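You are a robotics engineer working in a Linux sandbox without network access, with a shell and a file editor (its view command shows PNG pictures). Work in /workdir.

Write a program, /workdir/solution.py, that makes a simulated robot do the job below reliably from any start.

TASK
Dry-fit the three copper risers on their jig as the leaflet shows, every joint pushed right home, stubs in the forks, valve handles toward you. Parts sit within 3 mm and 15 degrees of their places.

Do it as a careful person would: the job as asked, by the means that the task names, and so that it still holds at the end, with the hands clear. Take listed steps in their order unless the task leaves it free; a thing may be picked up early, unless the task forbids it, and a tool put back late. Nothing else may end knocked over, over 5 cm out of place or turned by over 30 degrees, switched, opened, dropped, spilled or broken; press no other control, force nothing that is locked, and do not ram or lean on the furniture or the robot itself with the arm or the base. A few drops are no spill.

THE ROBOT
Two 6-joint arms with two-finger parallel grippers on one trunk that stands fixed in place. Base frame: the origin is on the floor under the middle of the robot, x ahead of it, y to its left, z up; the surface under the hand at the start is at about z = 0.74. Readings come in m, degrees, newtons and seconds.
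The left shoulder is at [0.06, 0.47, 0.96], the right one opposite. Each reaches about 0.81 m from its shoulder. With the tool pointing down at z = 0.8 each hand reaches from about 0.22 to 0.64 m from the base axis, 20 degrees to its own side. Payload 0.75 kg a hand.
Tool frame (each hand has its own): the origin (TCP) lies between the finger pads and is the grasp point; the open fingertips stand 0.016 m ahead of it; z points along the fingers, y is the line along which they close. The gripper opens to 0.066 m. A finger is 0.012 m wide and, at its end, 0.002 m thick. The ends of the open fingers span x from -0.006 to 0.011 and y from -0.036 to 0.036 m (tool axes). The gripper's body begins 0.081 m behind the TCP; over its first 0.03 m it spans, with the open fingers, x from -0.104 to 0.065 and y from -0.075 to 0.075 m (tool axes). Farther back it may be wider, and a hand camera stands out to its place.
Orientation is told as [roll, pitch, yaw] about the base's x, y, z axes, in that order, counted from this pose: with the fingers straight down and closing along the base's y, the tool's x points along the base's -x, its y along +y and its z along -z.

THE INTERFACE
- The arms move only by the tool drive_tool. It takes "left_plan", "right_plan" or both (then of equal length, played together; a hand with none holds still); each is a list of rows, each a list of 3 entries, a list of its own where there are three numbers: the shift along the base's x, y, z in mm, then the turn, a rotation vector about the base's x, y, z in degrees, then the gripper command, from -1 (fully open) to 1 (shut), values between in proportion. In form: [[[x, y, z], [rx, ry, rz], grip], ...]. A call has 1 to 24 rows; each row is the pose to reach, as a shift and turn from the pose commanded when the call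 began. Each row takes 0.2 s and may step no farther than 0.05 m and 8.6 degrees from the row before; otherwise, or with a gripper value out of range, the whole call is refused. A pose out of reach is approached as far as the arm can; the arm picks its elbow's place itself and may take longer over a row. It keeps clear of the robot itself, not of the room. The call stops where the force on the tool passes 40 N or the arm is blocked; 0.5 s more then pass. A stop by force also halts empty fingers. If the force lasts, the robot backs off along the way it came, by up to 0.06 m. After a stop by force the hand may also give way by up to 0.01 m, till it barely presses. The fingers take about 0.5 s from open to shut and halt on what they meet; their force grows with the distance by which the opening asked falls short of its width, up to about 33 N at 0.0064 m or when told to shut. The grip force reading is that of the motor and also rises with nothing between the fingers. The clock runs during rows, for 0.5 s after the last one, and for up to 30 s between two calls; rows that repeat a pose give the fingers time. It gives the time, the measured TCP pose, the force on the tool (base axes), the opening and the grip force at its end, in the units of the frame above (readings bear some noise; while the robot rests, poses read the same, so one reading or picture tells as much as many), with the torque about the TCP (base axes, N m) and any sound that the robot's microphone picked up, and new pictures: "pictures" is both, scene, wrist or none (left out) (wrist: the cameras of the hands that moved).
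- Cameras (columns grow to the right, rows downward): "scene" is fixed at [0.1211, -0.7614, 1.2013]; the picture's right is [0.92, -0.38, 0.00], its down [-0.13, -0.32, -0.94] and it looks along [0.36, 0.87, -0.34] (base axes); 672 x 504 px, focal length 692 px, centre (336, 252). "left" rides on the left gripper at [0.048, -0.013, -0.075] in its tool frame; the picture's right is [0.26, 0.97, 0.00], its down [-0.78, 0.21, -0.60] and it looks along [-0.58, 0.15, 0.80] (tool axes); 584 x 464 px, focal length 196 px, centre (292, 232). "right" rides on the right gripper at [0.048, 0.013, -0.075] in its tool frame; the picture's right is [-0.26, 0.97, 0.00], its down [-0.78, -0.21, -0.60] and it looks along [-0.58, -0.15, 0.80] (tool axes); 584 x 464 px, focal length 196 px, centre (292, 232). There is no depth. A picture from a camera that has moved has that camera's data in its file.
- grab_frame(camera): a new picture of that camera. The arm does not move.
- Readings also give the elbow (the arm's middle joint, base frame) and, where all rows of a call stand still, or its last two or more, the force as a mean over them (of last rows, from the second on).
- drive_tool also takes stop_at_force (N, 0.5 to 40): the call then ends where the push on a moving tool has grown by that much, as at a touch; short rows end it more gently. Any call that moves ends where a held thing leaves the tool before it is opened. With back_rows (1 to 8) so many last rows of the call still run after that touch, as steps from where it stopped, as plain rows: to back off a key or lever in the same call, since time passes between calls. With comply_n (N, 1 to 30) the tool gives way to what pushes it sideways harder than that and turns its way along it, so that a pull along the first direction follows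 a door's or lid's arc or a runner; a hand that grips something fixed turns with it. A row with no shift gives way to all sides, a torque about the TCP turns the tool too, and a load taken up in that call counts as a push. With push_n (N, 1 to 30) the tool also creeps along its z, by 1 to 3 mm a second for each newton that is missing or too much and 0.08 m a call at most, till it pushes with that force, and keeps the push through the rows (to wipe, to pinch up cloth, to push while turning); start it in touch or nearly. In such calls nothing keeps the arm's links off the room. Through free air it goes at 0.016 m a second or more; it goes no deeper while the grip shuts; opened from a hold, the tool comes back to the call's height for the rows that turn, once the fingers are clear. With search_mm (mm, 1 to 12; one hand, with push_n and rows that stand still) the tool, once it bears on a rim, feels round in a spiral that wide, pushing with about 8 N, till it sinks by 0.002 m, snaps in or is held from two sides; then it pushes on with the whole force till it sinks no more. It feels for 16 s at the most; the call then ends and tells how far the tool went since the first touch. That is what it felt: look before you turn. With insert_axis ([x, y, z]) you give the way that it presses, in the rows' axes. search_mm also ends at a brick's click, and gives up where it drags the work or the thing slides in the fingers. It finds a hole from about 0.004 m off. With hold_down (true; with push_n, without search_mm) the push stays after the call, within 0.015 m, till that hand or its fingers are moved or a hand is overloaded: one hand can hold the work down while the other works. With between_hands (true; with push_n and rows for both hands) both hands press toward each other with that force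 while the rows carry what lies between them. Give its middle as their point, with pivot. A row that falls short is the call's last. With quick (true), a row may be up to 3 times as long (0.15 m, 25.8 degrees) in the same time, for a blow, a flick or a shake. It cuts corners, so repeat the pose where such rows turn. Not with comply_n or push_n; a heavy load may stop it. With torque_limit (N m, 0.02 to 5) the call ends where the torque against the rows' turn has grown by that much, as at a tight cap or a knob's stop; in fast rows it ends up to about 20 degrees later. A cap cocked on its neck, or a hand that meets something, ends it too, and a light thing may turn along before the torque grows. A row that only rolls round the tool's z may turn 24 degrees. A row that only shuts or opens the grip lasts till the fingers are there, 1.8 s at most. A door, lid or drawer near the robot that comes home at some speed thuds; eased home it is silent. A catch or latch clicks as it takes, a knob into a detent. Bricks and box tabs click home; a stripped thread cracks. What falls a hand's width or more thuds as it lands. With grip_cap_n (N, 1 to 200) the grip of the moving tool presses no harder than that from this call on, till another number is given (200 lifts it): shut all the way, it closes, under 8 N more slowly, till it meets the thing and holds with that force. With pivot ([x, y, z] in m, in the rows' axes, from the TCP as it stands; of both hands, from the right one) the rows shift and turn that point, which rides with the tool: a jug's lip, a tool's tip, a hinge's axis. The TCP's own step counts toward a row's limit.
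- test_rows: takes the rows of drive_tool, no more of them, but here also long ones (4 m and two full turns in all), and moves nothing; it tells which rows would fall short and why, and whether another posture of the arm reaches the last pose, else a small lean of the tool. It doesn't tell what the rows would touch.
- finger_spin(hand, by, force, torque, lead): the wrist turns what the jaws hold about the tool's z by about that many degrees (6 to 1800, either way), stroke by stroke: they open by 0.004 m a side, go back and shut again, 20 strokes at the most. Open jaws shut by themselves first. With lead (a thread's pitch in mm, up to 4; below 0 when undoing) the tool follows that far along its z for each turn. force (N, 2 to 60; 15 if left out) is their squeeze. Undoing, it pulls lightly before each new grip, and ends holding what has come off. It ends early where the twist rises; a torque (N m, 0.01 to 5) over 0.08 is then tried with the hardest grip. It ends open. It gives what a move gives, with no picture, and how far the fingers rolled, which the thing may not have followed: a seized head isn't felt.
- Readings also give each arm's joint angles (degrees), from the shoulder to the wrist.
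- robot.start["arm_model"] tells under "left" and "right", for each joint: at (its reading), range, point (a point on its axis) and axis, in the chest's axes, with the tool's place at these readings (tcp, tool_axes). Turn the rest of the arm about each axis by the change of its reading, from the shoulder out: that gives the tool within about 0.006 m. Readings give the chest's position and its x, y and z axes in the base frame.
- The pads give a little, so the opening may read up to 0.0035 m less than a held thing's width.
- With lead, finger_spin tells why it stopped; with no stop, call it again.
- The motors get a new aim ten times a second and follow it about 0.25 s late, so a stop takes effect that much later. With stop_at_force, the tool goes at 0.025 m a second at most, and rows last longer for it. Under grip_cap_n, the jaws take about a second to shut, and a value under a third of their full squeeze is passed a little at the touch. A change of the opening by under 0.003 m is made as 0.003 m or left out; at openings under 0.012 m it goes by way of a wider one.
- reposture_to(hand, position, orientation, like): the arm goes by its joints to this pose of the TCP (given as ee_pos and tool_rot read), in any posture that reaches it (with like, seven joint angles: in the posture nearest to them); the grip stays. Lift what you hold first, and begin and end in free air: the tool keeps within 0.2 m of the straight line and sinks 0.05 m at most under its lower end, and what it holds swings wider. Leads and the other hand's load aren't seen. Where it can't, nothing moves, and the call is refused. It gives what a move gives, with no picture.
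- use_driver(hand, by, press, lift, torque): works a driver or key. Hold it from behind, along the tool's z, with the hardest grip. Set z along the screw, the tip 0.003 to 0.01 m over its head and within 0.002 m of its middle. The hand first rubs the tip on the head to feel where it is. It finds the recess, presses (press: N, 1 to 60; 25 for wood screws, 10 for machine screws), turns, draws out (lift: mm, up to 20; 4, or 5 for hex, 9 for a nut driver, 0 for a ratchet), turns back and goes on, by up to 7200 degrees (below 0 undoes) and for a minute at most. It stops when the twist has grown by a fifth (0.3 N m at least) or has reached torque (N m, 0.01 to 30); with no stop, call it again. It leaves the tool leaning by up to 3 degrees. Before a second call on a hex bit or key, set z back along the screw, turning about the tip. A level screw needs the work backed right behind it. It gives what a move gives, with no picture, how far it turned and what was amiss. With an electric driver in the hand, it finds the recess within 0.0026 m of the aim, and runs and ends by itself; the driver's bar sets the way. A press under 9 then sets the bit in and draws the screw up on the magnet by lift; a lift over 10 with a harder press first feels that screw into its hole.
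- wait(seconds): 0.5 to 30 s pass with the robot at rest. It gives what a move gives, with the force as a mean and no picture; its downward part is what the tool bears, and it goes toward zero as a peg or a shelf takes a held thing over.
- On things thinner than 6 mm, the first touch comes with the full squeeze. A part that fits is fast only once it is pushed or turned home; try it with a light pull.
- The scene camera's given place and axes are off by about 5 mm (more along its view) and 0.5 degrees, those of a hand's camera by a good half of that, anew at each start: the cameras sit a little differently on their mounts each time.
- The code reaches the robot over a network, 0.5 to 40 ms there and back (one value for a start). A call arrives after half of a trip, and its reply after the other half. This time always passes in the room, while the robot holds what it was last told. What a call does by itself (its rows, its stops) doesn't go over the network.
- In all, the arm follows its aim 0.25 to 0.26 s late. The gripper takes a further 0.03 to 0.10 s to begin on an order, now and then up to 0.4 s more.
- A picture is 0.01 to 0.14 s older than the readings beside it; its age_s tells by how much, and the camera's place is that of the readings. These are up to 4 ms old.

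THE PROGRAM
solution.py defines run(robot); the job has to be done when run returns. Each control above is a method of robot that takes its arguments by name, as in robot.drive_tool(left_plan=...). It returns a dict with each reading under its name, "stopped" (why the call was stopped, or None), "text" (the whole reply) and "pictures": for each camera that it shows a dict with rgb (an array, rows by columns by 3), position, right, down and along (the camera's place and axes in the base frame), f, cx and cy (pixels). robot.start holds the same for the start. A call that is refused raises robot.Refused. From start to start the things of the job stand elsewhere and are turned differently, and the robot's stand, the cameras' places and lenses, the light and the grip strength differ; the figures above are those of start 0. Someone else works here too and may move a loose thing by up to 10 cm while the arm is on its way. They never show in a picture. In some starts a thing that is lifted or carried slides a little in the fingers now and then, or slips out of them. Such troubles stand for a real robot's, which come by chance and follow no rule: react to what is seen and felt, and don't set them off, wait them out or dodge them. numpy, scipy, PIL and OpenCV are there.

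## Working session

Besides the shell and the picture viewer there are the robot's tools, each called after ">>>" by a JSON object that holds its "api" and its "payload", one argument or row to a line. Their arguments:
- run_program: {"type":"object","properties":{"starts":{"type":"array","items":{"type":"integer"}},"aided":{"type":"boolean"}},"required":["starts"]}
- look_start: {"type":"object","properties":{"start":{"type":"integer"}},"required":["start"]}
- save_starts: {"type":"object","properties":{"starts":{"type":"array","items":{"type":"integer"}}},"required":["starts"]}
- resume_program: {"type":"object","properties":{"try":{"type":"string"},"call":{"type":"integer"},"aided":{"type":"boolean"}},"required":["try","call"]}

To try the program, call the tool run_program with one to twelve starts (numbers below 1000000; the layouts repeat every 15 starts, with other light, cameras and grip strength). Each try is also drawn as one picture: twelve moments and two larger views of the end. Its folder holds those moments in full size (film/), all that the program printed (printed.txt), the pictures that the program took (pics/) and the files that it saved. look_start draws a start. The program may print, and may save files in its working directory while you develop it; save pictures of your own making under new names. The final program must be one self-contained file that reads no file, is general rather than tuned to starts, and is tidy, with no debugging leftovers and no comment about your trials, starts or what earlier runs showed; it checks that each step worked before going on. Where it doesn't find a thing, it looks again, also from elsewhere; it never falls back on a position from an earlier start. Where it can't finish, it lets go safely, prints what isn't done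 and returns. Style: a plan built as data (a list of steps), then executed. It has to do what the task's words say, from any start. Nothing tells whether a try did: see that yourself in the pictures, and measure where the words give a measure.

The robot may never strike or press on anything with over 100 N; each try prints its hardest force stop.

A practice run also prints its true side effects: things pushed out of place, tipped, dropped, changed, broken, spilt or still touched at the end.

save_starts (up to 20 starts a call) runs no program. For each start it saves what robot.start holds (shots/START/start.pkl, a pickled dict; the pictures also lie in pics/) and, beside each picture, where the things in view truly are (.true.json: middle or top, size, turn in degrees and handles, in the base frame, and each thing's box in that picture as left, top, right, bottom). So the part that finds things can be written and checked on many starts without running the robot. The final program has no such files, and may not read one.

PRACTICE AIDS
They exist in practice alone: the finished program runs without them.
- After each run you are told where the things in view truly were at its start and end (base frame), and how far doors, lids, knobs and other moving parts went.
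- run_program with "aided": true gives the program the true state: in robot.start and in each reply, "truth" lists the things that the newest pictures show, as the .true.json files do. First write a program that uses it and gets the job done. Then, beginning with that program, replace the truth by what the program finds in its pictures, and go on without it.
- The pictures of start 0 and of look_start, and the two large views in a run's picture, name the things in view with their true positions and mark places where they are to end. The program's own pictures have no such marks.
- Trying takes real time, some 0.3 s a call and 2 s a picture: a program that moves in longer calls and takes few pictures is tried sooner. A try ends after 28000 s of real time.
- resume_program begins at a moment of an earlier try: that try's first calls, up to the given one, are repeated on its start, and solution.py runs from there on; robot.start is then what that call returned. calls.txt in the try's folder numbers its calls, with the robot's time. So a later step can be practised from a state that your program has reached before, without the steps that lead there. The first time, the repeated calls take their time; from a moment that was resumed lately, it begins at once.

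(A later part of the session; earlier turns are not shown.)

```bash
cd /workdir && sed -n 200,345p src/b_shapes.py
```

```text
# ---------------------------------------------------------------- the gripper (tool frame, mm)

FINGERS = [Shape(Hull([(x * k, sign * y, z) for k in (1, -1) for x, ys, z in (
    (5.3, (0.8, 3), 16), (28, (6.6, 27), -50), (20, (8, 27), -76)) for y in ys])) for sign in (1, -1)]
PALM = Shape(box((-25, 25), (-75, 75), (-100, -76)), box((25, 65), (-28, 28), (-105, -68)),
             box((-110, -25), (-22, 22), (-140, -85)), box((-35, 35), (-40, 40), (-235, -100)), step=11, pad=4)
FOREARM = Shape(Rod((0, 0, 0), (-300, 0, 0), 70), step=22, pad=10)
OPEN = 0.066
EYE, GAZE = np.array([48, 0, -75]) * MM, np.array([-0.59, 0, 0.81])


def hand(T, opening):
    """The gripper's shapes with their frames."""
    return [(PALM, T)] + [(finger, T @ shift(np.multiply.outer(opening, side * Y / 2)))
                          for finger, side in zip(FINGERS, (1, -1))]


def fingers(opening):
    return [Thing("finger", shape, T) for shape, T in hand(np.eye(4), opening)[1:]]


def lowest(T, opening):
    """The height of the gripper's lowest corner."""
    palm, finger = np.vstack([s.corners for s in PALM.solids]), np.vstack([f.solids[0].corners for f in FINGERS])
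    return T[:, 2, 3] + np.minimum((palm @ T[:, 2, :3].T).min(0) - 2 * PALM.pad,
                                   (finger @ T[:, 2, :3].T).min(0) - np.abs(T[:, 2, 1]) * opening / 2)


# ---------------------------------------------------------------- the kit (mm)

SOCKET, PIPE, BORE, SLEEVE = 12.7, 15.9, 14.0, 17.3
RISERS = {"hot": 80, "cold": 0, "return": -80}
COLLAR, BOARD, LEG = 22, 18, 28.5


class Kind(Shape):
    """A kind of part. Its origin is the middle of the end that goes on first, and it goes on along its -z.

    `holds` are the places to take it by (middle, axis, width, degrees between grasps round the axis),
    `flip` turns it into its own likeness, and `rests` are the ways it stands or lies on the bench.
    """

    def __init__(self, solids, holds, rests, flip=None, round=True):
        super().__init__(*solids)
        self.holds, self.round = holds, round
        self.likenesses = np.array([np.eye(4)] + ([] if flip is None else [flip]))
        self.rests = [frame(R, -(R @ self.middle) * (1, 1, 0) - Z * (self.skin @ R[2]).min()) for R in rests]

    def spins_freely(self, T):
        """Whether turning the part about the vertical changes nothing."""
        return self.round and abs(T[2, 2]) > 0.9

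    @cached_property
    def grasps(self):
        """The ways to hold the part with no other touch: tool frame, width held, and the middle of the hold."""
        rows = []
        for middle, axis, diameter, step in self.holds:
            spin, lean, past = grid(np.arange(0, 360, 360 if self.round else step), np.arange(-170, 181, 10), (2, 8, 12))
            R = swing(Z, axis) @ turn(2, spin * DEG) @ leaning(0, lean * DEG, 0)
            rows += [(T, diameter * MM, middle * MM) for T in frame(R, (middle - R[:, :, 2] * past[:, None]) * MM)]
        grasps = np.rec.array(rows, dtype=[("tool", float, (4, 4)), ("width", float), ("middle", float, 3)])
        for back, wider, need in ((0, 0, -0.3), (0, 10, 2), (15, 10, 2), (30, 10, 2)):
            movers = hand(grasps.tool @ shift(-back * MM * Z), grasps.width + wider * MM)
            grasps = grasps[clearance(movers, [Thing("", self, np.eye(4))], 3 * MM) > need * MM]
        return grasps

    @cached_property
    def carrying(self):
        """What each grasp costs for carrying: a shallow hold, a hold far from the middle."""
        grasps = self.grasps
        return (norm(grasps.middle - grasps.tool[:, :3, 3]) / (14 * MM)) ** 2 + norm(grasps.middle - self.middle) / (60 * MM)

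    @cached_property
    def joining(self):
        """What each grasp costs at a joint: also a long lever, and a poor view of the joint from the hand's camera."""
        grasps = self.grasps
        eyes = placed(grasps.tool, EYE)
        toward = unit(eyes * (1, 1, 0) + 1e-6)
        probes = np.stack([(10 * np.cos(a) * toward + 10 * np.sin(a) * np.cross(Z, toward) + z * Z) * MM
                           for a in (-1.3, 0, 1.3) for z in (3, -5)], 1)
        local = placed(inv(grasps.tool)[:, None], probes)
        unseen = (hidden(local, EYE, fingers(np.median(grasps.width)), 2 * MM) | (angle_between(local - EYE, GAZE) > 47 * DEG)
                  | self.hides(np.eye(4), probes, eyes[:, None], -1.5 * MM))
        return (self.carrying + norm(grasps.middle) / (18 * MM) + 4 * grasps.tool[:, 2, 1] ** 2
                + 4 * unseen.mean(1) + 3 * unit(eyes)[:, 2] ** 4)


STANDING, LYING, FLAT = np.eye(3), turn(1, np.pi / 2), turn(0, np.pi / 2)


def on_axis(heights, diameter):
    return [(z * Z, Z, diameter, 15) for z in heights]


def end_for_end(length):
    return frame(turn(0, np.pi), length * MM * Z)


def tube(length, rests):
    return Kind([upright(0, length, PIPE, "sabAB", BORE)], on_axis(np.arange(length - 6, 10, -7), PIPE),
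                rests, end_for_end(length))


def tee():
    return Kind([upright(0, SOCKET, SLEEVE, "saA", 16), upright(SOCKET, 50 - SOCKET, 16.2, "s"),
                 upright(50 - SOCKET, 50, SLEEVE, "sbB", 16), Rod((0, 0, 25), (SOCKET - 25, 0, 25), 16.2, "s"),
                 Rod((SOCKET - 25, 0, 25), (-25, 0, 25), SLEEVE, "sbB", 16)],
                on_axis((6, 44), SLEEVE) + [(np.array([-19, 0, 25]), X, SLEEVE, 15)], [FLAT, STANDING], end_for_end(50), False)


def elbow():
    t, r = np.linspace(0, np.pi / 2, 5), LEG - SOCKET
    bend = np.c_[r * np.cos(t) - r, 0 * t, SOCKET + r * np.sin(t)]
    return Kind([upright(0, SOCKET, SLEEVE, "saA", 16), Rod((-r, 0, LEG), (-LEG, 0, LEG), SLEEVE, "sbB", 16)]
                + [Rod(a, b, 16.2, "s") for a, b in zip(bend, bend[1:])],
                on_axis([7], SLEEVE) + [(np.array([7 - LEG, 0, LEG]), X, SLEEVE, 15)], [FLAT],
                frame(np.array([Z, -Y, X]), LEG * MM * (Z - X)), False)


def valve():
    wing = [(x, y * side, 24.5 + z * end) for side in (-1, 1) for end in (-1, 1) for x, y, z in (
        (-18, 2.8, 0), (-21.8, 2.6, 19.4), (-23.6, 2.2, 21), (-32, 2.2, 21), (-34.4, 2.2, 19.8), (-35.3, 2.2, 17), (-33.6, 2.9, 17))]
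    return Kind([upright(0, 14, 21.8, "sa"), upright(14, 27.8, 26, "sa"), lathe([(27.8, 29), (36.2, 29)], 6),
                 upright(36.2, 49, 21.8, "sbB", 19.3), cushion((-34, -15.5), (-7, 7), (17.5, 31.5), 1.5), Hull(wing, sharp=np.pi)],
                on_axis((7, 43), 21.8) + on_axis([20], 25.5) + [(np.array([-29, 0, 38]), Z, 5.8, 180)],
                [STANDING, FLAT, FLAT.T], None, False)


def arrester():
    return Kind([upright(0, 23, 15.7, "sa"), lathe([(22, 15), (26, 26.2), (71.2, 26.2), (76, 22.4), (78.5, 12.2), (79.3, 5)], 20)],
                on_axis((33, 42, 51, 60, 66), 26), [STANDING, LYING])


JIG = Shape(box((-80, 35), (-120, 120), (-BOARD, 0)), *[Rod((0, y, 0), (0, y, 4), 48, "b") for y in RISERS.values()],
            *[box((-50, -46), y + np.array(ys), zs) for y in RISERS.values()
              for ys, zs in (((-14, 14), (0, 79)), ((-14, -9), (79, 93)), ((9, 14), (79, 93)))])
FLANGE = Shape(upright(4, COLLAR, 22.3, "sbB", 16))
FLANGES = {riser: shift(np.array([0, y, 25 - LEG if riser == "return" else 0]) * MM) for riser, y in RISERS.items()}
DEPTHS = {"medium tube": 11.7, "cap": 13.7}
TOPS = {"flange": COLLAR, "medium tube": 65, "long tube": 95, "short tube": 45, "tee": 50, "red valve": 49, "blue valve": 49}
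BRANCHES = {"tee": 25, "elbow": LEG}
KINDS = {
    "medium tube": tube(65, [STANDING, LYING]), "long tube": tube(95, [LYING]),
    "short tube": tube(45, [STANDING, LYING]), "tee": tee(), "elbow": elbow(),
    "cap": Kind([upright(0, 14.5, SLEEVE)], on_axis((8, 11), SLEEVE), [STANDING, LYING]),
```

```bash
cd /workdir && cat src/f_plan.py src/g_job.py
```

```text
# ---------------------------------------------------------------- planning

BERTHS = (28 * MM, 15 * MM, 15 * MM, 8 * MM)
GAPE = 11 * MM
BACK_OFF = 40 * MM
CLEARING, DETOUR = 9, 4


def route(arm, goal, things, berth):
    """Postures that lead to the goal and give the things a berth, found on a random road map; or None."""
    ends = np.array([arm.q, goal])
    tips, opening = arm.pose(ends)[:, :3, 3], max(arm.width, 0)
    leeway = clearance(arm.movers(ends, opening), things, berth) - 1.5 * MM

    def sound(q):
        need = (leeway + 0.15 * norm(arm.pose(q)[:, None, :3, 3] - tips)).min(1).clip(max=berth - 2 * MM)
        return clearance(arm.movers(q, opening), things, berth) >= need

    def between(a, b):
        travel = norm(np.diff(arm.pose(np.linspace(a, b, 6))[:, :3, 3], axis=0)).sum() + 0.12 * np.abs(b - a)[3:].max()
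        return np.linspace(a, b, int(travel / (9 * MM)) + 2)[1:]

    @cache
    def is_open(*edge):
        return sound(between(*nodes[list(edge)])).all()

    nodes = ends
    if is_open(0, 1):
        return between(*ends)
    share = np.clip(RNG.uniform(-0.4, 1.4, (300, 1)), 0, 1)
    share = np.clip(share + RNG.normal(size=(300, 6)) * share * (1 - share), 0, 1)
    T = arm.pose(ends[0] + share * (ends[1] - ends[0]))
    up, back, inward = RNG.uniform(-0.3, 1, (3, 300, 1)).clip(0) ** 2 * np.array([0.24, 0.14, 0.18])[:, None, None]
    nodes = arm.solve(shift(up * Z - back * T[:, :3, 2] + inward * unit(arm.shoulder - T[:, :3, 3]) * (1, 1, 0)) @ T)
    nodes = np.vstack([nodes[np.isfinite(strain(nodes)) & (up + back + inward > 15 * MM)[:, 0]], PARK])
    nodes = np.vstack([ends, nodes[sound(nodes)]])
    lengths = norm((nodes[:, None] - nodes) * (0.5, 0.5, 0.35, 0.15, 0.2, 0.1)) ** 2 + 0.08 ** 2
    for _ in range(120):
        previous, path = dijkstra(lengths, indices=1, return_predecessors=True)[1], [0]
        if previous[0] < 0:
            break
        while path[-1] != 1:
            path.append(previous[path[-1]])
        shut = [edge for edge in zip(path, path[1:]) if not is_open(*edge)]
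        for a, b in shut:
            lengths[a, b] = lengths[b, a] = 0
            lengths[[a, b]] *= 1.1
        if not shut:
            legs = []
            while len(path) > 1:
                far = next(i for i in range(len(path) - 1, 0, -1) if is_open(path[0], path[i]))
                legs.append(between(nodes[path[0]], nodes[path[far]]))
                path = path[far:]
            return np.vstack(legs)
    return None


class Station:
    """Where a part is taken or left: the poses it may have there, and the shifts by which it comes and goes.

    A pose may cost something, and may have a skew: the jaws then shut askew and swing the part round the hold.
    `fixed` things must not be touched; `movable` ones can be cleared away first, at a price.
    `care` prices a stretched arm, which moves less exactly.
    """

    def __init__(self, kind, poses, way, bench, fixed, movable, costs=0.0, skews=0.0, care=0):
        self.kind, self.poses, self.way, self.bench, self.fixed, self.movable = kind, poses, way, bench, fixed, movable
        self.care = care
        self.costs, self.skews, self.tables = costs + np.zeros(len(poses)), skews + np.zeros(len(poses)), {}

    def tools(self, grasps, poses):
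        """Tool frames and the jaws' openings, for pairs of grasp and pose numbers."""
        grasps, skews, poses = self.kind.grasps[grasps], self.skews[poses], self.poses[poses]
        T = poses @ grasps.tool
        if skews.any():
            holds = placed(poses, grasps.middle)
            T = frame(turn(2, skews), holds) @ shift(-holds) @ T
        return T, (grasps.width + 11 * MM * np.abs(np.sin(skews))) / np.cos(skews) + GAPE

    def stops(self, grasps, poses):
        """The same on the whole way in and out."""
        T, openings = self.tools(grasps, poses)
        return (np.vstack([T @ shift(-back * BACK_OFF * Z) for back in (0, 0.4, 1)] + [shift(offset) @ T for offset in self.way]),
                np.concatenate([openings] * 3 + [self.kind.grasps.width[grasps]] * len(self.way)))

    @cached_property
    def pairs(self):
        """The pairs of grasp and pose that keep the hand off the bench, their tool frames and their costs."""
        upward = self.kind.grasps.tool[:, :3, 2] @ self.poses[:, 2, :3].T
        grasps, poses = np.nonzero(upward < 0.35)
        T, openings = self.tools(grasps, poses)
        height = lowest(inv(self.bench) @ T, openings)
        keep = height > 0
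        return grasps[keep], poses[keep], T[keep], (self.costs[poses] + 2 * np.clip(1 - height / (4 * MM), 0, 1) ** 2)[keep]

    def table(self, arm):
        """Cost of each grasp at each pose, by reach alone at first, and which have been checked for room."""
        if arm not in self.tables:
            grasps, poses, T, costs = self.pairs
            near = norm(T[:, :3, 3] - HAND * T[:, :3, 2] - arm.shoulder) < UPPER + FORE
            cost = np.full((len(self.kind.grasps), len(self.poses)), np.inf)
            q = arm.solve(T[near])
            cost[grasps[near], poses[near]] = costs[near] + strain(q) + self.care * (25 * DEG / (q[:, 2] - CRANK)) ** 2
            self.tables[arm] = cost, np.zeros(cost.shape, bool)
        return self.tables[arm]

    def check(self, arm, grasps):
        """Add the cost of the way and of tight room to the best poses of some grasps."""
        cost, checked = self.table(arm)
        grasps, poses = np.repeat(grasps, min(3, len(self.poses))), np.argsort(cost[grasps], 1, "stable")[:, :3].ravel()
        fresh = ~checked[grasps, poses] & np.isfinite(cost[grasps, poses])
        grasps, poses = grasps[fresh], poses[fresh]
        if fresh.any():
            T, openings = self.stops(grasps, poses)
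            q = arm.solve(T)
            strains, movers = strain(q).reshape(-1, len(grasps)), arm.movers(np.nan_to_num(q), openings, False)
            cost[grasps, poses] += strains.max(0) - strains[0] + 6 * np.clip(np.nan_to_num(
                np.ptp(q.reshape(-1, len(grasps), 6), axis=0).max(1)) - 35 * DEG, 0, None)
            for things, least, price in ((self.fixed, -2 * MM, np.inf), (self.movable, MM, CLEARING)):
                room = clearance(movers, things, 7 * MM).reshape(-1, len(grasps)).min(0)
                cost[grasps, poses] += np.where(room > least, 5 * (1 - room / (7 * MM)) ** 3, price)
            checked[grasps, poses] = True


class Visit:
    """A hand's call at a station: the part's pose, the tool's frame, the jaws' opening, its sweep and what lies in it."""

    def __init__(self, station, arm, grasp, pose):
        pair = np.array([grasp]), np.array([pose])
        (self.tool,), (self.opening,) = station.tools(*pair)
        T, openings = station.stops(*pair)
        movers = arm.movers(arm.solve(T), openings, False)
        self.pose, self.way = station.poses[pose], station.way
        self.sweep = np.vstack([placed(frames[:, None], shape.bunches.mean(1)).reshape(-1, 3) for shape, frames in movers])
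        self.blockers = [thing for thing in station.movable if clearance(movers, [thing], 2 * MM).min() <= 1 * MM]


Move = namedtuple("Move", "cost arm grasp visits")


def bound(arms, stations, merit):
    return min((merit + sum(station.table(arm)[0].min(1) for station in stations)).min() for arm in arms)


def choose_grasp(arms, stations, merit, limit=np.inf):
    """The cheapest arm and grasp that serve all the stations, if cheaper than the limit."""
    best = None
    for arm in sorted(arms, key=lambda arm: bound([arm], stations, merit)):
        tables = [station.table(arm) for station in stations]
        while True:
            total = merit + sum(cost.min(1) for cost, _ in tables)
            order = np.argsort(total)[:min(16, (total < limit).sum())]
            if not len(order):
                break
            grasp = order[0]
            poses = [cost[grasp].argmin() for cost, _ in tables]
            unchecked = [station for station, (_, checked), pose in zip(stations, tables, poses) if not checked[grasp, pose]]
            if not unchecked:
                visits = [Visit(station, arm, grasp, pose) for station, pose in zip(stations, poses)]
                limit, best = total[grasp], Move(total[grasp], arm, grasp, visits)
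                break
            unchecked[0].check(arm, order)
    return best


def viewpoints(arm, probes, things, screens, taste, distances, count=50000):
    """Postures from which the camera sees the probes well, the best first. `taste` prices the directions toward the eye."""
    spot, lens = probes.mean(0), twisted(arm.lens, arm.mount)
    way, far = unit(RNG.normal(size=(count, 3))), np.exp(RNG.uniform(*np.log(distances), count))
    eyes = spot + way * far[:, None]
    R = leaning(*RNG.uniform((-180, 0, -180), (180, 105, 180), (count, 3)).T * DEG)
    sight = lens[:3, :3] @ unit(np.c_[RNG.uniform(-0.8, 0.8, count), RNG.uniform(-0.8, 0.2, count), np.ones(count)]).T
    R = swing((R @ sight.T[..., None])[..., 0], -way) @ R
    T = frame(R, eyes - R @ lens[:3, 3])
    q = arm.solve(T)
    cost = strain(q) + taste(way) + (far / distances[0]) ** 2 + 0.15 * norm(np.nan_to_num(q) - arm.q)
    order, found = np.argsort(cost)[:np.isfinite(cost).sum()], []
    for batch in np.array_split(order[:2400], 16):
        if not len(batch) or len(found) > 3 and cost[batch[0]] > min(found)[0]:
            break
        room = clearance(arm.movers(q[batch], arm.width), things, 25 * MM)
        batch, room = batch[room > 10 * MM], room[room > 10 * MM]
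        local = placed(inv(T[batch])[:, None], probes)
        unseen = (hidden(probes + 0 * local, eyes[batch, None], screens) | hidden(local, lens[:3, 3], fingers(arm.width), 3 * MM)
                  | (np.abs(project(lens, 1, local)) > (1.3, 1.05)).any(-1))
        found += zip(cost[batch] + 8 * unseen.mean(1) + (1 - room / (25 * MM)) ** 2, batch)
    return [q[i] for _, i in sorted(found)[:4]]


# ---------------------------------------------------------------- the plan

class Step(namedtuple("Step", "part riser base")):
    """A part goes on a riser, into or onto its base."""

    @property
    def key(self):
        return self.riser, self.part

    @property
    def below(self):
        return self.riser, self.base

    def __str__(self):
        return f"{self.part} of the {self.riser} riser"


PLAN = [
    Step("medium tube", "cold", "flange"), Step("medium tube", "hot", "flange"), Step("medium tube", "return", "flange"),
    Step("tee", "cold", "medium tube"), Step("tee", "hot", "medium tube"), Step("elbow", "return", "medium tube"),
    Step("long tube", "cold", "tee"), Step("long tube", "hot", "tee"), Step("long tube", "return", "elbow"),
    Step("cap", "cold", "long tube"), Step("cap", "hot", "long tube"), Step("cap", "return", "long tube"),
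    Step("short tube", "cold", "tee"), Step("short tube", "hot", "tee"),
    Step("blue valve", "cold", "short tube"), Step("red valve", "hot", "short tube"),
    Step("arrester", "cold", "blue valve"), Step("arrester", "hot", "red valve"),
]

AGENDA = ([("survey",), ("make_room",)] + [("mount", step) for step in PLAN]
          + [("review", step) for step in PLAN if step.part in ("cap", "blue valve", "red valve", "arrester")])

# First views of the left hand (x, y, z in cm; azimuth, tilt, roll in degrees); the right hand mirrors them.
SURVEY = [(34, 18, 93, -30, 5, 0), (45, 27, 93, 20, 30, -60), (42, 14, 93, 5, 55, 0), (36, -2, 93, -20, 40, -40),
          (52, 8, 94, -15, 58, -150), (54, 22, 94, 10, 50, -160), (43, 2, 93, -55, 35, 120), (33, 8, 93, -50, 15, 90),
          (50, 8, 93, -85, 60, 0), (44, 0, 96, -75, 80, -20)]
# Stretches of the bench to look over, from the jig (mm), and the room that things not yet seen may take.
ZONES = [(-230, 290), (-210, 150), (-70, 140), (-40, 270), (70, 220), (60, 50), (40, -170), (-200, -170), (-190, 0)]
UNSEEN = Shape(box((200, 900), (-900, 900), (700, 860), False),
               Hull([(x, y, z) for x, z in ((560, 740), (900, 740), (900, 1100), (770, 1100)) for y in (-900, 900)], False))
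CLUTTER = Shape(box((-312, 200), (-400, 400), (-BOARD, 66), False))


def review_below(step):
    """The task of looking at the part that takes a step's part, unless that is a flange."""
    return [("review", other) for other in PLAN if other.key == step.below]


def is_level(T):
    return abs(T[2, 2]) < 0.5


def ring(radius, z=0):
    return turn(2, np.arange(6) * np.pi / 3)[:, :, 0] * radius + z * Z


# ---------------------------------------------------------------- knowing the bench

class Surveyor(Body):
    """Keeps the map: the fixtures, the loose parts, and the mounted ones with their places, by riser and name."""

    def __init__(self, robot):
        super().__init__(robot)
        self.fixtures, self.loose, self.mounted, self.places = [Thing("bench", UNSEEN, np.eye(4))], [], {}, {}
        self.confirmed = []

    def things(self, *but):
        return [thing for thing in [*self.fixtures, *self.mounted.values(), *self.loose] if thing not in but]

    def go(self, arm, *goals):
        """Move to the first of these postures to which there is a clear way; the narrower the way, the slower."""
        for berth, q in itertools.product(BERTHS, goals):
            path = route(arm, q, self.things(arm.held) + self.other(arm).things(), berth)
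            if path is not None:
                return self.move({arm: path}, berth + 4 * MM)
        raise NoWay(f"the {arm.name} arm finds no clear way")

    def park(self, *arms):
        """Bring arms to their rest. If one is hemmed in by the other, that goes first."""
        for arm in arms:
            if np.abs(arm.q - PARK).max() > 5 * DEG:
                try:
                    self.go(arm, PARK)
                except NoWay:
                    self.go(self.other(arm), PARK)
                    self.go(arm, PARK)

    def look(self, arm):
        return View(self.robot.grab_frame(camera=arm.name)["pictures"][arm.name], arm, self.other(arm))

    def photograph(self):
        """The first pictures, each time from a slightly different height."""
        self.move({arm: PARK for arm in self.arms})
        views, lift = [], RNG.uniform(0, 1.5)
        for arm in self.arms:
            for x, y, z, azimuth, tilt, roll in SURVEY:
                R = leaning(-arm.sign * azimuth * DEG, tilt * DEG, -arm.sign * roll * DEG)
                self.go(arm, arm.solve(frame(R, np.array([x, -arm.sign * y, z + lift]) / 100)))
                views.append(self.look(arm))
            self.park(arm)
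        return views

    def furnish(self, jig, points):
        self.jig, self.bench = Thing("jig", JIG, jig), jig @ shift(-BOARD * MM * Z)
        self.fixtures = [Thing("bench", BENCH, jig), self.jig, Thing("plinth", PLINTH, np.eye(4)),
                         Thing("leaflet", LEAFLET, find_leaflet(points, jig))]
        self.fixtures += [Thing("furniture", shape, jig) for shape in (RACK, CRADLE, *NEIGHBOURS)]
        for riser, place in FLANGES.items():
            self.places[riser, "flange"] = jig @ place
            self.mounted[riser, "flange"] = Thing("flange", FLANGE, self.places[riser, "flange"])
        for part, riser, base in PLAN:
            self.places[riser, part] = self.places[riser, base] @ outlet(base, part)
        self.landmarks = [self.jig, *self.mounted.values()]

    def missing(self):
        have = Counter(thing.name for thing in self.things())
        return list((Counter(step.part for step in PLAN) - have).elements())

    def scout(self, spots, slant):
        """Look down on spots of the bench, each from a direction taken by chance."""
        views, clutter = [], Thing("clutter", CLUTTER, self.jig.T)
        self.fixtures.append(clutter)
        for spot in spots:
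            arm, wish = self.left if spot[1] > 0 else self.right, unit(Z + slant * ring(1)[RNG.integers(6)])
            try:
                self.park(self.other(arm))
                self.go(arm, *viewpoints(arm, spot + ring(70 * MM), self.things(), self.things(clutter),
                                         lambda way: 8 * (1 - way @ wish), (0.16, 0.25)))
                views.append(self.look(arm))
            except Trouble:
                continue
        self.fixtures.remove(clutter)
        return views

    def search(self, views=(), near=None):
        """Find the missing parts: near a spot, if there is one to suspect, then all over the bench."""
        views, zones = list(views), apply(self.bench, np.c_[ZONES, np.full(len(ZONES), 10)] * MM)
        rounds = [(zones, 0.2, near is not None), (zones, 0.7, near is not None), (zones, 0.7, True)]
        if near is not None:
            rounds[1] = rounds[0]
            rounds[0] = (np.r_[near[:2], BENCH_HEIGHT + 10 * MM] + ring(50 * MM)[[0, 2, 3, 5]], 0.5, True)
        for spots, slant, anyhow in rounds:
            views += self.scout(spots, slant)
            chart = Chart(views, self.jig.T)
            self.loose = [part for part in self.loose if not chart.lacks(part)]
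            self.loose += find_parts(chart, self.missing(), self.things(), anyhow)
            if not self.missing():
                break
        self.park(*self.arms)

    def survey(self):
        views = self.photograph()
        points = calibrate(self.arms, views)
        self.furnish(find_jig(views), points)
        self.search(views)


# ---------------------------------------------------------------- choosing what to do

class Planner(Surveyor):
    """Finds grasps, and places on the bench to change them."""

    def station(self, part, poses, way, built, **options):
        fixed = self.fixtures[1:] + [thing for thing in built or self.mounted.values() if thing is not part]
        return Station(part.shape, poses, way, self.bench, fixed, [thing for thing in self.loose if thing is not part], **options)

    def resting(self, part, T, built=None, skews=(0,)):
        """The station of a part that rests at T."""
        kind, spins = part.shape, np.zeros(1)
        poses = shift(max(-apply(inv(self.bench) @ T, kind.skin)[:, 2].min(), 0) * Z) @ T @ kind.likenesses
        if kind.spins_freely(T):
            spins, skews = np.arange(0, 360, 10) * DEG, (0,)
        elif kind.round:
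            spins = np.add.outer((0, 180), np.arange(-20, 21, 10) if len(skews) > 1 else (-10, 0, 10)).ravel() * DEG
            poses = poses @ frame(turn(2, np.arctan2(poses[:, 2, 1], poses[:, 2, 0])))
        poses = (poses[:, None] @ frame(turn(2, spins))).reshape(-1, 4, 4)
        poses, skews = np.tile(poses, (len(skews), 1, 1)), np.repeat(skews, len(poses)) * DEG
        stubs = [thing for thing in built or self.mounted.values() if is_level(thing.T)]
        roofed = clearance([(kind, shift(np.outer((30, 45), MM * Z)) @ T)], stubs, 20 * MM).min() < 15 * MM
        return self.station(part, poses, [8 * MM * Z] if roofed else [15 * MM * Z, 45 * MM * Z], built,
                            skews=skews, costs=7 * np.abs(skews) + 3 * roofed)

    def source(self, part, built=None):
        """The station of a loose part. A tube that lies far off may be taken askew where it has room to swing."""
        skews, others = [0], self.things(part)
        far = min(norm(part.middle - arm.shoulder) for arm in self.arms) > 0.64
        for skew in (-45, -30, -15, 15, 30, 45) if far and "tube" in part.name else ():
            swung = Thing("", part.shape, frame(turn(2, 0.6 * skew * DEG), part.middle + 2 * MM * Z) @ shift(-part.middle) @ part.T)
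            skews += [skew] * (not overlap(swung, others, 2 * MM))
        return self.resting(part, part.T, built, skews)

    def target(self, part, step, built=None):
        """The station at a step's joint. A stub comes down into its fork, and the jaws close level on what lies level."""
        place = self.places[step.key]
        poses = place @ frame(turn(2, np.arange(0, 360, 6) * DEG if part.shape.round else np.zeros(1)))
        axis, up = place[:3, 2] * MM, self.bench[:3, 2] * MM
        if not is_level(place):
            return self.station(part, poses, [-axis, 14 * axis, 28 * axis], built, care=4)
        way = [-6 * axis, 17 * axis, 18 * axis + 24 * up if step.part == "long tube" else 28 * axis]
        return self.station(part, poses, way, built, costs=(20 if step.part == "long tube" else 3) * poses[:, 2, 1] ** 2, care=4)

    def built_before(self, step):
        """The flanges and the parts that are to be in place before a step."""
        return self.landmarks[1:] + [Thing(name, KINDS[name], self.places[riser, name]) for name, riser, _ in PLAN[:PLAN.index(step)]]

    def free_spots(self, part, shunned):
        """Roomy spots in front of the jig, off the sweep of the shunned visits: to the left, in the middle and to the right."""
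        x, y = grid(np.arange(-270, -140, 10), np.arange(-220, 290, 10))
        spots = apply(self.bench, np.c_[x, y, 0 * x] * MM)
        room = np.min([thing.shape.distance(apply(inv(thing.T), spots + 5 * MM * Z)) for thing in self.things(part)[1:]]
                      + [norm((spots[:, None] + 40 * MM * Z - visit.sweep) * (1, 1, 0.6)).min(1) - 25 * MM for visit in shunned]
                      + [(x + 330) * MM], 0)
        merit = np.minimum(room, norm(part.shape.half) + 45 * MM) - 0.1 * np.abs(spots[:, 0] - 0.38)
        sides = np.digitize(spots[:, 1], (-0.06, 0.08)) + 9 * (room < norm(part.shape.half) + 8 * MM)
        return [spots[sides == side][merit[sides == side].argmax()] for side in range(3) if side in sides]

    def stages(self, part, built=None, shunned=()):
        """The stations where a part may be set down."""
        rests = part.shape.rests[:2 if abs(part.T[2, 2]) < 0.9 or part.name == "tee" else 1]
        return [self.resting(part, frame(self.bench[:3, :3] @ turn(2, yaw * DEG), spot) @ rest, built)
                for spot in self.free_spots(part, shunned) for rest in rests
                for yaw in range(0, 1 if part.shape.spins_freely(rest) else 180 if "tube" in part.name else 360, 20)]

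    def staging(self, part, step, limit=np.inf, shunned=()):
        """The best move that sets a part down where it can be taken for its step, or failing that, anywhere."""
        kind, built = part.shape, self.built_before(step)
        source, stages, target = self.source(part), self.stages(part, built, shunned), self.target(part, step, built)
        onward, best = [(target, kind.joining)] + ([] if limit < np.inf else [(None, 0)]), None
        if not choose_grasp(self.arms, [source], kind.carrying, limit):
            return None
        for goal, merit in onward:
            bounds = [bound(self.arms, [source, stage], kind.carrying) + (goal and bound(self.arms, [stage, goal], merit) or 0)
                      for stage in stages]
            for i in np.argsort(bounds)[:12]:
                if bounds[i] < limit:
                    second = choose_grasp(self.arms, [stages[i], goal], merit, limit) if goal else Move(20, None, None, None)
                    first = second and choose_grasp(self.arms, [source, stages[i]], kind.carrying, limit - second.cost)
                    if first:
                        best = first._replace(cost=first.cost + second.cost)
                        limit = best.cost
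            if best:
                return best
        return None

    def next_move(self, step):
        """The part to take for a step, the move, and whether that move goes to the joint."""
        parts = [part for part in self.loose if part.name == step.part]
        if not parts:
            raise Missing(f"no {step.part} is to be found")
        target, best, limit = self.target(parts[0], step), None, np.inf
        for part in parts:
            target = self.target(part, step) if self.crowds_jig(part) or self.crowds_jig(parts[0]) else target
            move = choose_grasp(self.arms, [self.source(part), target], part.shape.joining, limit)
            if move:
                best, limit = (part, move, True), move.cost
        ideal = choose_grasp(self.arms, [target], parts[0].shape.joining)
        if not ideal:
            raise Trouble(f"no hand can reach the {step.riser} riser with a {step.part}")
        for part in parts:
            move = limit - DETOUR > ideal.cost + 1.5 and self.staging(part, step, limit - DETOUR)
            if move:
                best, limit = (part, move, False), move.cost + DETOUR
        if not best:
            raise Trouble(f"no hand can take a {step.part}")
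        return best

    def crowds_jig(self, part):
        x, y, _ = apply(inv(self.jig.T), part.middle)
        return x > -0.14 and abs(y) < 0.3

    def last_use(self, part):
        return [step for step in PLAN if step.part == part.name][-1]

    def shut_in(self, part):
        """Whether the risers will make a part much harder to take by the time it is needed."""
        now, later = (choose_grasp(self.arms, [self.source(part, built)], part.shape.carrying)
                      for built in (None, self.built_before(self.last_use(part))))
        return bool(now) and (not later or later.cost > now.cost + 2)
```

```bash
cd /workdir && cat src/d_vision.py src/e_survey.py
```

```text
# ---------------------------------------------------------------- pictures

CELL, GRAIN = 2.5 * MM, 0.45 * MM
TONES = np.float32([[0.2, 1.6, 0.5], [0.2, -1.6, 0.5], [0.2, 0, -1]])


def project(T, focus, points):
    """Where a camera at T sees points, in pixels from the picture's centre."""
    local = placed(inv(T), points)
    return focus * local[..., :2] / np.maximum(local[..., 2:], 1e-4)


def sample(image, pixels):
    flat = pixels.reshape(-1, 2).astype(np.float32)
    padded = np.pad(flat, ((0, -len(flat) % 1024), (0, 0))).reshape(-1, 1024, 2)
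    values = cv2.remap(image, padded, None, cv2.INTER_LINEAR, borderMode=cv2.BORDER_REPLICATE)
    return values.reshape(-1, *image.shape[2:])[:len(flat)].reshape(pixels.shape[:-1] + image.shape[2:])


class View:
    """A hand camera's picture, where it was taken from, and the parts of the robot that stood in it."""

    def __init__(self, picture, arm, other):
        self.rgb, self.focus, self.centre = picture["rgb"], picture["f"], np.array([picture["cx"], picture["cy"]]) - 0.5
        self.arm, self.counted, self.T = arm, arm.counted, arm.camera()
        self.screens = arm.things()[1:3] + other.things()

    @cached_property
    def colours(self):
        return cv2.GaussianBlur(self.rgb.astype(np.float32), (0, 0), 0.6) + 20

    @property
    def tones(self):
        return np.log(self.colours) @ TONES

    @property
    def eye(self):
        return self.T[:3, 3]

    def pixels(self, points):
        return project(self.T, self.focus, points) + self.centre

    def frames(self, points):
        return (np.abs(project(self.T, self.focus, points)) < self.centre - 4).all(-1)

    def covered(self, things):
        """The pixels that show these things."""
        mask = np.zeros(self.rgb.shape[:2], np.uint8)
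        for thing in things:
            for solid in thing.shape.solids:
                corners = apply(thing.T, solid.corners)
                if (apply(inv(self.T), corners)[:, 2] > 5 * MM).all():
                    cv2.fillConvexPoly(mask, cv2.convexHull(self.pixels(corners).clip(-3e4, 3e4).astype(np.int32)), 1)
        return mask

    @cached_property
    def unscreened(self):
        return 1 - cv2.dilate(self.covered(self.screens), np.ones((7, 7)))

    def like_most(self, mask, near, far):
        """How much each pixel is like the usual colour within a mask."""
        if mask.sum() < 200:
            return np.zeros(mask.shape, np.float32)
        tones = self.tones
        apart = norm((tones - np.median(tones[mask][::7], axis=0)) * np.float32([0.2, 1, 1]))
        return np.clip((far - apart) / (far - near), 0, 1) * self.unscreened

    def from_above(self, image, T, size):
        """An image of this view, thrown on a chart of `size` cells in the xy plane of T."""
        K = np.array([[self.focus, 0, self.centre[0]], [0, self.focus, self.centre[1]], [0, 0, 1]])
        H = K @ (inv(self.T) @ T)[:3, [1, 0, 3]] * (CELL, CELL, 1)
        ahead = H[2, 0] * np.arange(size[1]) + H[2, 1] * np.arange(size[0])[:, None] + H[2, 2] > 0.02
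        return ahead * cv2.warpPerspective(np.float32(image), H, size[::-1], flags=cv2.INTER_LINEAR | cv2.WARP_INVERSE_MAP)

    def edges(self, thing, things, reach, step):
        """Search across a thing's visible outline, in steps of a pixel or, close up, of GRAIN.

        Gives the outline's points, their steps per metre, and the offsets and strengths of the edges near them.
        """
        points, directions = thing.shape.outline(thing.T, self.eye, step)
        seen = self.frames(points)
        for screens, grow in (([thing], -0.25 * MM), (self.screens, 1.5 * MM), ([t for t in things if t is not thing], 0)):
            if seen.any():
                seen[seen] = ~hidden(points[seen], self.eye, screens, grow)
        if seen.sum() < 3:
            return None
        points, at = points[seen], self.pixels(points[seen])
        along = unit(self.pixels(points + 1e-4 * directions[seen]) - at)
        across = along[:, ::-1] * (1, -1)
        gain = np.stack([((self.pixels(points + 1e-4 * e) - at) * across).sum(1) / 1e-4 for e in np.eye(3)], 1)
        coarse = np.maximum(norm(gain) * GRAIN, 1)[:, None]
        steps, across, gain = np.arange(-reach - 1, reach + 1.25, 0.5), across * coarse, gain / coarse
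        line = at[:, None] + steps[:, None] * across[:, None]
        colours = sum(sample(self.colours, line + k * along[:, None]) for k in (-1, 0, 1)) / 3
        slope = norm((colours[:, 2:] - colours[:, :-2]) / uniform_filter1d(colours, 17, 1, mode="nearest")[:, 1:-1] @ TONES)
        before, here, after = slope[:, :-2], slope[:, 1:-1], slope[:, 2:]
        peak = (here >= before) & (here > after)
        offsets = steps[2:-2] + peak * 0.25 * (before - after) / np.minimum(before - 2 * here + after, -1e-6)
        return points, gain, offsets, peak * here ** 2 / (here ** 2 + 0.06 ** 2)


def spread(axes, mm, degrees, lever=(0, 0, 0)):
    """Root of a frame's covariance: shifts along and turns about the axes, through a point at `lever` from it."""
    root = block_diag(axes * np.multiply(mm, MM), axes * np.multiply(degrees, DEG))
    root[:3, 3:] = np.cross(lever, root[3:, 3:].T).T
    return root


def fit(views, things, loose, landmarks=(), shaky=(1, 0.25), reach=15):
    """Move the loose things (each with its spread), and the views a little, till outlines lie on edges.

    Tells for each loose thing the share of its outline that was found.
    """
    movers = list(loose) + views
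    roots = list(loose.values()) + [spread(np.eye(3), *shaky)] * len(views)
    starts, state = [m.T for m in movers], np.zeros(6 * len(movers))
    slots = {m: slice(6 * i, 6 * i + 6) for i, m in enumerate(movers)}
    for span in (reach, 4):
        rows = []
        for view, thing in itertools.product(views, [*loose, *landmarks]):
            found = view.edges(thing, things, span, (1.5 if thing in loose else 4) * MM)
            if found:
                points, gain, offsets, weights = found
                J = np.zeros((len(points), len(state)))
                for m, sign in ((view, -1), (thing, 1)):
                    if m in slots:
                        J[:, slots[m]] = sign * np.c_[gain, np.cross(points - m.T[:3, 3], gain)] @ roots[movers.index(m)]
                rows.append((J, offsets, weights, np.full(len(J), movers.index(thing) if thing in loose else -1), [view] * len(J)))
        if not rows:
            return dict.fromkeys(loose, 0)
        J, offsets, weights, owner, seer = map(np.concatenate, zip(*rows))

        def relax(step, use, part, blurs):
            j, o, w, step = J[use], offsets[use], weights[use], step.copy()
            for blur in blurs:
                misses = o - (j @ step)[:, None]
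                pull = w * np.exp(-0.5 * (misses / blur) ** 2)
                total = pull.sum(1)
                scaled = j[:, part].T * (0.5 / (total + 0.2))
                H = (scaled * total) @ j[:, part] + np.eye(len(scaled))
                step[part] += np.linalg.solve(H, scaled @ (pull * misses).sum(1) - (state + step)[part])
            return np.log1p(5 * total.clip(max=1)).sum() - ((state + step)[part] ** 2).sum(), step, total

        step = relax(0 * state, owner < 0, slice(None), (2, 2, 1.5, 1.5, 1, 1) if span == reach else (1,))[1]
        for i, thing in enumerate(loose if span == reach else ()):
            use, shifts = owner == i, np.arange(-span, span + 0.1, 0.25)
            use &= use.cumsum() % (use.sum() // 1000 + 1) == 0
            merit = np.log1p(5 * (weights[use, :, None] * np.exp(-0.3 * (offsets[use, :, None] - shifts) ** 2)).max(1))
            for trusted in (None, *views) if len(views) == 2 else (None,):
                j = J[use & (seer == trusted)][:, slots[thing]]
                guesses, scatter = np.tile(step, (1200, 1)), np.linalg.cholesky(np.linalg.inv(np.eye(6) + 0.1 * j.T @ j))
                guesses[1:, slots[thing]] += 1.4 * RNG.normal(size=(1199, 6)) @ scatter.T
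                at = np.clip(np.rint((guesses @ J[use].T + span) * 4), 0, len(shifts) - 1).astype(int)
                score = merit[np.arange(use.sum()), at].sum(1) - (guesses ** 2).sum(1)
                step = max((relax(guess, use, slots[thing], (1.5, 1.5, 1, 1, 0.8, 0.8, 0.8))
                            for guess in [step, *guesses[np.argsort(-score)[:8]]]), key=lambda result: result[0])[1]
        _, step, total = relax(step, owner > -2, slice(None), (1, 1, 0.8, 0.8, 0.7, 0.7))
        state = state + step
        for m, start, root in zip(movers, starts, roots):
            m.T = twisted(start, root @ state[slots[m]])
    return {thing: total[owner == i].clip(max=1).sum() / ((owner == i).sum() + 5) for i, thing in enumerate(loose)}


# ---------------------------------------------------------------- calibrating the arms

def match_features(views):
    """Features seen twice: the numbers of the two views, and the rays in their cameras' axes."""
    sift, found = cv2.SIFT_create(2500, contrastThreshold=0.02, enable_precise_upscale=True), []
    for view in views:
        grey = cv2.cvtColor(view.rgb, cv2.COLOR_RGB2GRAY)
        dark = cv2.morphologyEx((grey < 0.45 * np.median(grey)).astype(np.uint8), cv2.MORPH_OPEN, np.ones((9, 9)))
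        keys, marks = sift.detectAndCompute(grey, 1 - cv2.dilate(dark, np.ones((11, 11))))
        rays = np.c_[(np.array([key.pt for key in keys]) - view.centre) / view.focus, np.ones(len(keys))]
        found.append((unit(rays), np.sqrt(marks / marks.sum(1, keepdims=True))))
    pairs, rays = [], []
    for (a, (rays_a, marks_a)), (b, (rays_b, marks_b)) in itertools.combinations(enumerate(found), 2):
        alike, rows = marks_a @ marks_b.T, np.arange(len(marks_a))
        best = alike.argmax(1)
        first, mutual = alike[rows, best], alike.argmax(0)[best] == rows
        alike[rows, best] = 0
        sure = mutual & (1 - first < 0.5 * (1 - alike.max(1)))
        pairs.append(np.tile((a, b), (sure.sum(), 1)))
        rays.append(np.stack([rays_a[sure], rays_b[best[sure]]], 1))
    return np.vstack(pairs), np.vstack(rays)


def calibrate(arms, views):
    """Find the joints' offsets and the cameras' mounts that make matching rays meet. Gives the points where they do."""
    pairs, rays = match_features(views)
    scale = np.tile([2 * DEG] * 6 + [3 * MM] * 3 + [0.3 * DEG] * 3, 2)

    def cast(state):
        for arm, values in zip(arms, (state * scale).reshape(2, 12)):
            arm.offset, arm.mount = values[:6], values[6:]
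        for view in views:
            view.T = view.arm.camera(view.counted + view.arm.offset)
        T = np.array([view.T for view in views])[pairs]
        return T[..., :3, 3], np.einsum("nkij,nkj->nki", T[..., :3, :3], rays)

    def misses(state):
        eyes, ways = cast(state)
        normals = np.cross(unit(eyes[:, 1] - eyes[:, 0])[:, None], ways)
        return (normals[:, 0] * ways[:, 1]).sum(1) / norm(norm(normals))

    state, crowd = np.zeros(24), np.bincount(pairs @ (len(views), 1))[pairs @ (len(views), 1)]
    for blur in np.geomspace(3 * DEG, 0.1 * DEG, 14):
        miss = misses(state)
        J = np.stack([(misses(state + 1e-3 * e) - miss) / 1e-3 for e in np.eye(24)], 1)
        weighted = J.T / ((blur ** 2 + miss ** 2) ** 2 / blur ** 2 * (1 + crowd / 30))
        state -= np.linalg.solve(weighted @ J + np.eye(24), weighted @ miss + state)
    sound = np.abs(misses(state)) < 0.15 * DEG
    if sound.sum() < 500:
        raise Trouble("too few features match between the pictures")
    eyes, ways = (a[sound] for a in cast(state))
    normal = np.cross(ways[:, 0], ways[:, 1])
    far = (np.cross(eyes[:, 1] - eyes[:, 0], ways[:, 1]) * normal).sum(1) / (normal * normal).sum(1)
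    return (eyes[:, 0] + far[:, None] * ways[:, 0])[(norm(normal) > 0.2) & (far > 0.05)]


# ---------------------------------------------------------------- finding the furniture

def find_jig(views):
    """The jig's frame: first by its red, blue and green labels, then by its outline."""
    chart, size = shift((0.3, -0.4, BENCH_HEIGHT + BOARD * MM)), (200, 320)
    x, y, yaw = grid(np.arange(size[0]), np.arange(size[1]), np.arange(-20, 21, 4) * DEG)
    seen, score = sum(view.from_above(view.unscreened, chart, size) for view in views), 1
    for riser, tone, sign, least in (("hot", 1, 1, 0.8), ("cold", 2, -1, 0.25), ("return", 1, -1, 0.5)):
        share = sum(view.from_above((sign * view.tones[..., tone] > least) * view.unscreened, chart, size) for view in views)
        share = cv2.blur(share / (seen + 2), (19, 5)) - cv2.blur(share / (seen + 2), (31, 17))
        label = np.c_[y, x] + (turn(2, yaw) @ (-68, RISERS[riser], 0))[:, 1::-1] * MM / CELL
        score = score * sample(share, label).clip(0)
    best = score.argmax()
    jig = Thing("jig", JIG, chart @ frame(turn(2, yaw[best]), (x[best] * CELL, y[best] * CELL, 0)))
    for doubt in (4, 2):
        share = fit(views, [jig], {jig: spread(np.eye(3), doubt, doubt / 8 * np.array([1, 1, 3]))}, shaky=(0.3, 0.08))[jig]
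    if share < 0.4:
        raise Trouble("the jig is not to be seen")
    return jig.T


def wedge(foot, ys):
    """The room taken by a leaflet that leans back from a line on the bench."""
    return Hull([(foot + x, y, z) for x, z in ((0, -BOARD), (300, -BOARD), (300, 270), (166, 270)) for y in ys], False)


NEIGHBOURS += [Shape(wedge(102, (314, 800))), Shape(wedge(73, (-800, -280)))]
LEAFLET = Shape(wedge(-2, (-228, 228)))


def find_leaflet(points, jig):
    """The frame of the leaflet's foot, from the printed features behind the jig."""
    points = apply(inv(jig), points)
    points = points[(points[:, 0] > 0.04) & (np.abs(points[:, 1]) < 0.28) & (np.abs(points[:, 2] - 0.12) < 0.12)]
    points = points[::len(points) // 800 + 1]
    yaw, foot = grid(np.arange(-25, 25, 0.5) * DEG, np.arange(0.02, 0.3, 2 * MM))
    ahead = np.c_[np.cos(yaw), np.sin(yaw)] @ points[:, :2].T - (points[:, 2] + BOARD * MM) * np.tan(30 * DEG)
    near = np.abs(ahead - foot[:, None]) < 4 * MM
    best = near.sum(1).argmax()
    middle = np.percentile(points[near[best]] @ turn(2, yaw[best])[:, 1], (2, 98)).mean()
    return jig @ frame(turn(2, yaw[best])) @ shift((foot[best], middle, 0))


# ---------------------------------------------------------------- finding the parts

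SIZE, LAYER, LAYERS = (204, 284), 6 * MM, 17


def opaque(things):
    """The things whose shapes are true enough to tell what they hide."""
    return [thing for thing in things if thing.shape in (JIG, RACK, FLANGE, *KINDS.values())]


def on_bench(part, mm):
    """The spread of a part that rests on the bench."""
    return spread(np.eye(3), (mm, mm, 0.8), (0.5, 0.5, 0.1 if part.shape.spins_freely(part.T) else 6), part.middle - part.T[:3, 3])


class Chart:
    """How solid the space over the bench is: what shows as mat or wood from most sides is empty."""

    def __init__(self, views, jig):
        self.views, self.holes, self.T = views, jig @ RACK_HOLES, jig @ shift(np.array([-308, -320, -BOARD]) * MM)
        woods = [Thing("", Shape(shape.solids[0]), jig) for shape in (CRADLE, JIG, RACK)]
        tops = [wood.shape.solids[0].corners[:, 2].max() + BOARD * MM for wood in woods]
        empty, seen = np.zeros((2, LAYERS, *SIZE), np.float32)
        for view in views:
            masks, redness = [view.covered([wood]) for wood in woods], view.tones[..., 1] * view.unscreened
            mat = view.like_most(redness < -0.15, 0.12, 0.27)
            wood = view.like_most((redness > 0.15) & np.any(masks, 0), 0.06, 0.15)
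            grounds = list(itertools.accumulate([mat] + [wood * mask for mask in masks], np.maximum))
            for k, z in enumerate((np.arange(LAYERS) + 0.6) * LAYER):
                empty[k] += view.from_above(grounds[np.searchsorted(tops, z)], self.T @ shift(z * Z), SIZE)
                seen[k] += view.from_above(view.unscreened, self.T @ shift(z * Z), SIZE)
        self.solid = np.pad((np.exp(-5 * empty / (seen + 1)) - 0.4) * (seen > 1.5), ((0, 5), (0, 0), (0, 0)))

    def cells(self, thing, margin):
        """The cells within a margin of a thing."""
        corners = apply(inv(self.T) @ thing.T, np.vstack([s.corners for s in thing.shape.solids])) / (CELL, CELL, LAYER)
        x, y, k = grid(*[np.arange(max(int(low) - 2, 0), min(int(high) + 3, size))
                         for low, high, size in zip(corners.min(0), corners.max(0), (*SIZE, LAYERS))])
        inside = thing.shape.distance(apply(inv(thing.T) @ self.T, np.c_[x, y, k + 0.6] * (CELL, CELL, LAYER))) < margin
        return k[inside], x[inside], y[inside]

    def lacks(self, part):
        values = self.solid[self.cells(part, -1.5 * MM)]
        return len(values) > 0 and values.mean() < -0.25

    def explain(self, things):
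        """Leave out what is known, and list the spots where something else stands on a floor."""
        taken = np.zeros(self.solid.shape, bool)
        for thing in things:
            taken[self.cells(thing, 1.5 * MM)] = True
        self.unknown, floor = self.solid * ~taken, np.minimum(taken.argmin(0), 6)
        spots = np.take_along_axis(self.unknown, floor[None] + 1, 0)[0] > 0
        self.spots = np.c_[np.argwhere(spots), floor[spots]]

    def guesses(self, kind, rest, highest, count, tried):
        """The poses in which a resting part stands out best from its surroundings, with that contrast."""
        cells = np.stack(grid(np.arange(-24, 25), np.arange(-24, 25), np.arange(15)), 1)
        points = (cells + 0.6 * Z) * (CELL, CELL, LAYER)
        outside = kind.distance(apply(inv(rest), points))
        anchor = shift(-points[(outside < 0) & (cells[:, 2] == 1)].mean(0) * (1, 1, 0))
        core, shell = (RNG.permutation(points[mask])[:150] for mask in (outside < -MM, np.abs(outside - 5 * MM) < 2 * MM))
        weights = np.float32(np.r_[np.full(len(core), 1 / len(core)), np.full(len(shell), -1 / len(shell))])
        turns = frame(turn(2, np.arange(0, 1 if kind.spins_freely(rest) else 360, 8) * DEG)) @ anchor
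        spots, strides = self.spots[self.spots[:, 2] <= highest], np.array([SIZE[1], 1, SIZE[0] * SIZE[1]])
        steps = [np.rint(apply(T, np.vstack([core, shell])) / (CELL, CELL, LAYER) - 0.6 * Z).astype(int) for T in turns]
        scores = np.array([self.unknown.take((spots @ strides)[:, None] + step @ strides, mode="wrap") @ weights for step in steps])
        poses, scores = self.T @ shift(spots * (CELL, CELL, LAYER)) @ turns[scores.argmax(0)] @ rest, scores.max(0)
        middles = placed(poses, kind.middle)
        for middle in tried:
            scores[norm(middles - middle) < 6 * MM] = 0
        while count and scores.max(initial=0) > 0.05:
            best, count = scores.argmax(), count - 1
            tried.append(middles[best])
            yield poses[best], scores[best]
            scores[norm(middles - middles[best]) < (15 if kind.round else 8) * MM] = 0

    def outlined(self, part, things):
        """Fit a resting part in the views that show it best. Gives the share of its outline that was found."""
        points = apply(part.T, part.shape.skin[::len(part.shape.skin) // 12])
        views = sorted(self.views, key=lambda view: -np.mean(
            view.frames(points) & ~hidden(points, view.eye, view.screens[:2] + things)) ** 2 / norm(view.eye - part.middle))
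        return fit(views[:6], things, {part: on_bench(part, 2.5)}, shaky=(0.4, 0.1), reach=8)[part]

    def handle_colour(self, valve):
        points = apply(valve.T, valve.shape.solids[-1].surface(4 * MM))
        tones = np.log(np.vstack([sample(view.colours, view.pixels(points))[view.frames(points)] for view in self.views])) @ TONES
        return "red" if (tones[:, 1] > 0.9).sum() > (tones[:, 2] < -0.35).sum() else "blue"


def find_parts(chart, wanted, known, anyhow):
    """Look for parts by name: in their usual rests on the bench or in their holders, or else in any rest, on the jig too."""
    guesses, found, tried, screens = [], {}, {}, opaque(known)
    for effort in (3, 4, 6, 9):
        sure = [part for part, share in found.items() if share > 0.54]
        chart.explain(known + sure)
        for name in sorted(set(wanted)):
            kind, count = KINDS[name], wanted.count(name) - sum(part.name == name for part in sure)
            poses = [(hole, 0.7) for hole in chart.holes if name == "medium tube" and effort < 5]
            for i, rest in enumerate(kind.rests if anyhow else kind.rests[:name != "medium tube"]):
                if count:
                    poses += chart.guesses(kind, rest, 4 if anyhow else 1, count + effort, tried.setdefault((name, i), []))
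            for pose, contrast in poses:
                part = Thing(name, kind, pose)
                share = chart.outlined(part, screens + [other for other in found if not overlap(part, [other], 3 * MM)])
                solid = [thing for thing in known if thing.shape is not RACK or name != "medium tube"]
                if share > 0.42 + 0.08 * anyhow and not overlap(part, solid, 4 * MM):
                    if "valve" not in name or chart.handle_colour(part) in name:
                        guesses.append((share + 0.3 * contrast, part, share))
        found = {}
        for _, part, share in sorted(guesses, key=lambda guess: -guess[0]):
            if sum(other.name == part.name for other in found) < wanted.count(part.name) and not overlap(part, found, 3 * MM):
                found[part] = share
    return list(found)
```

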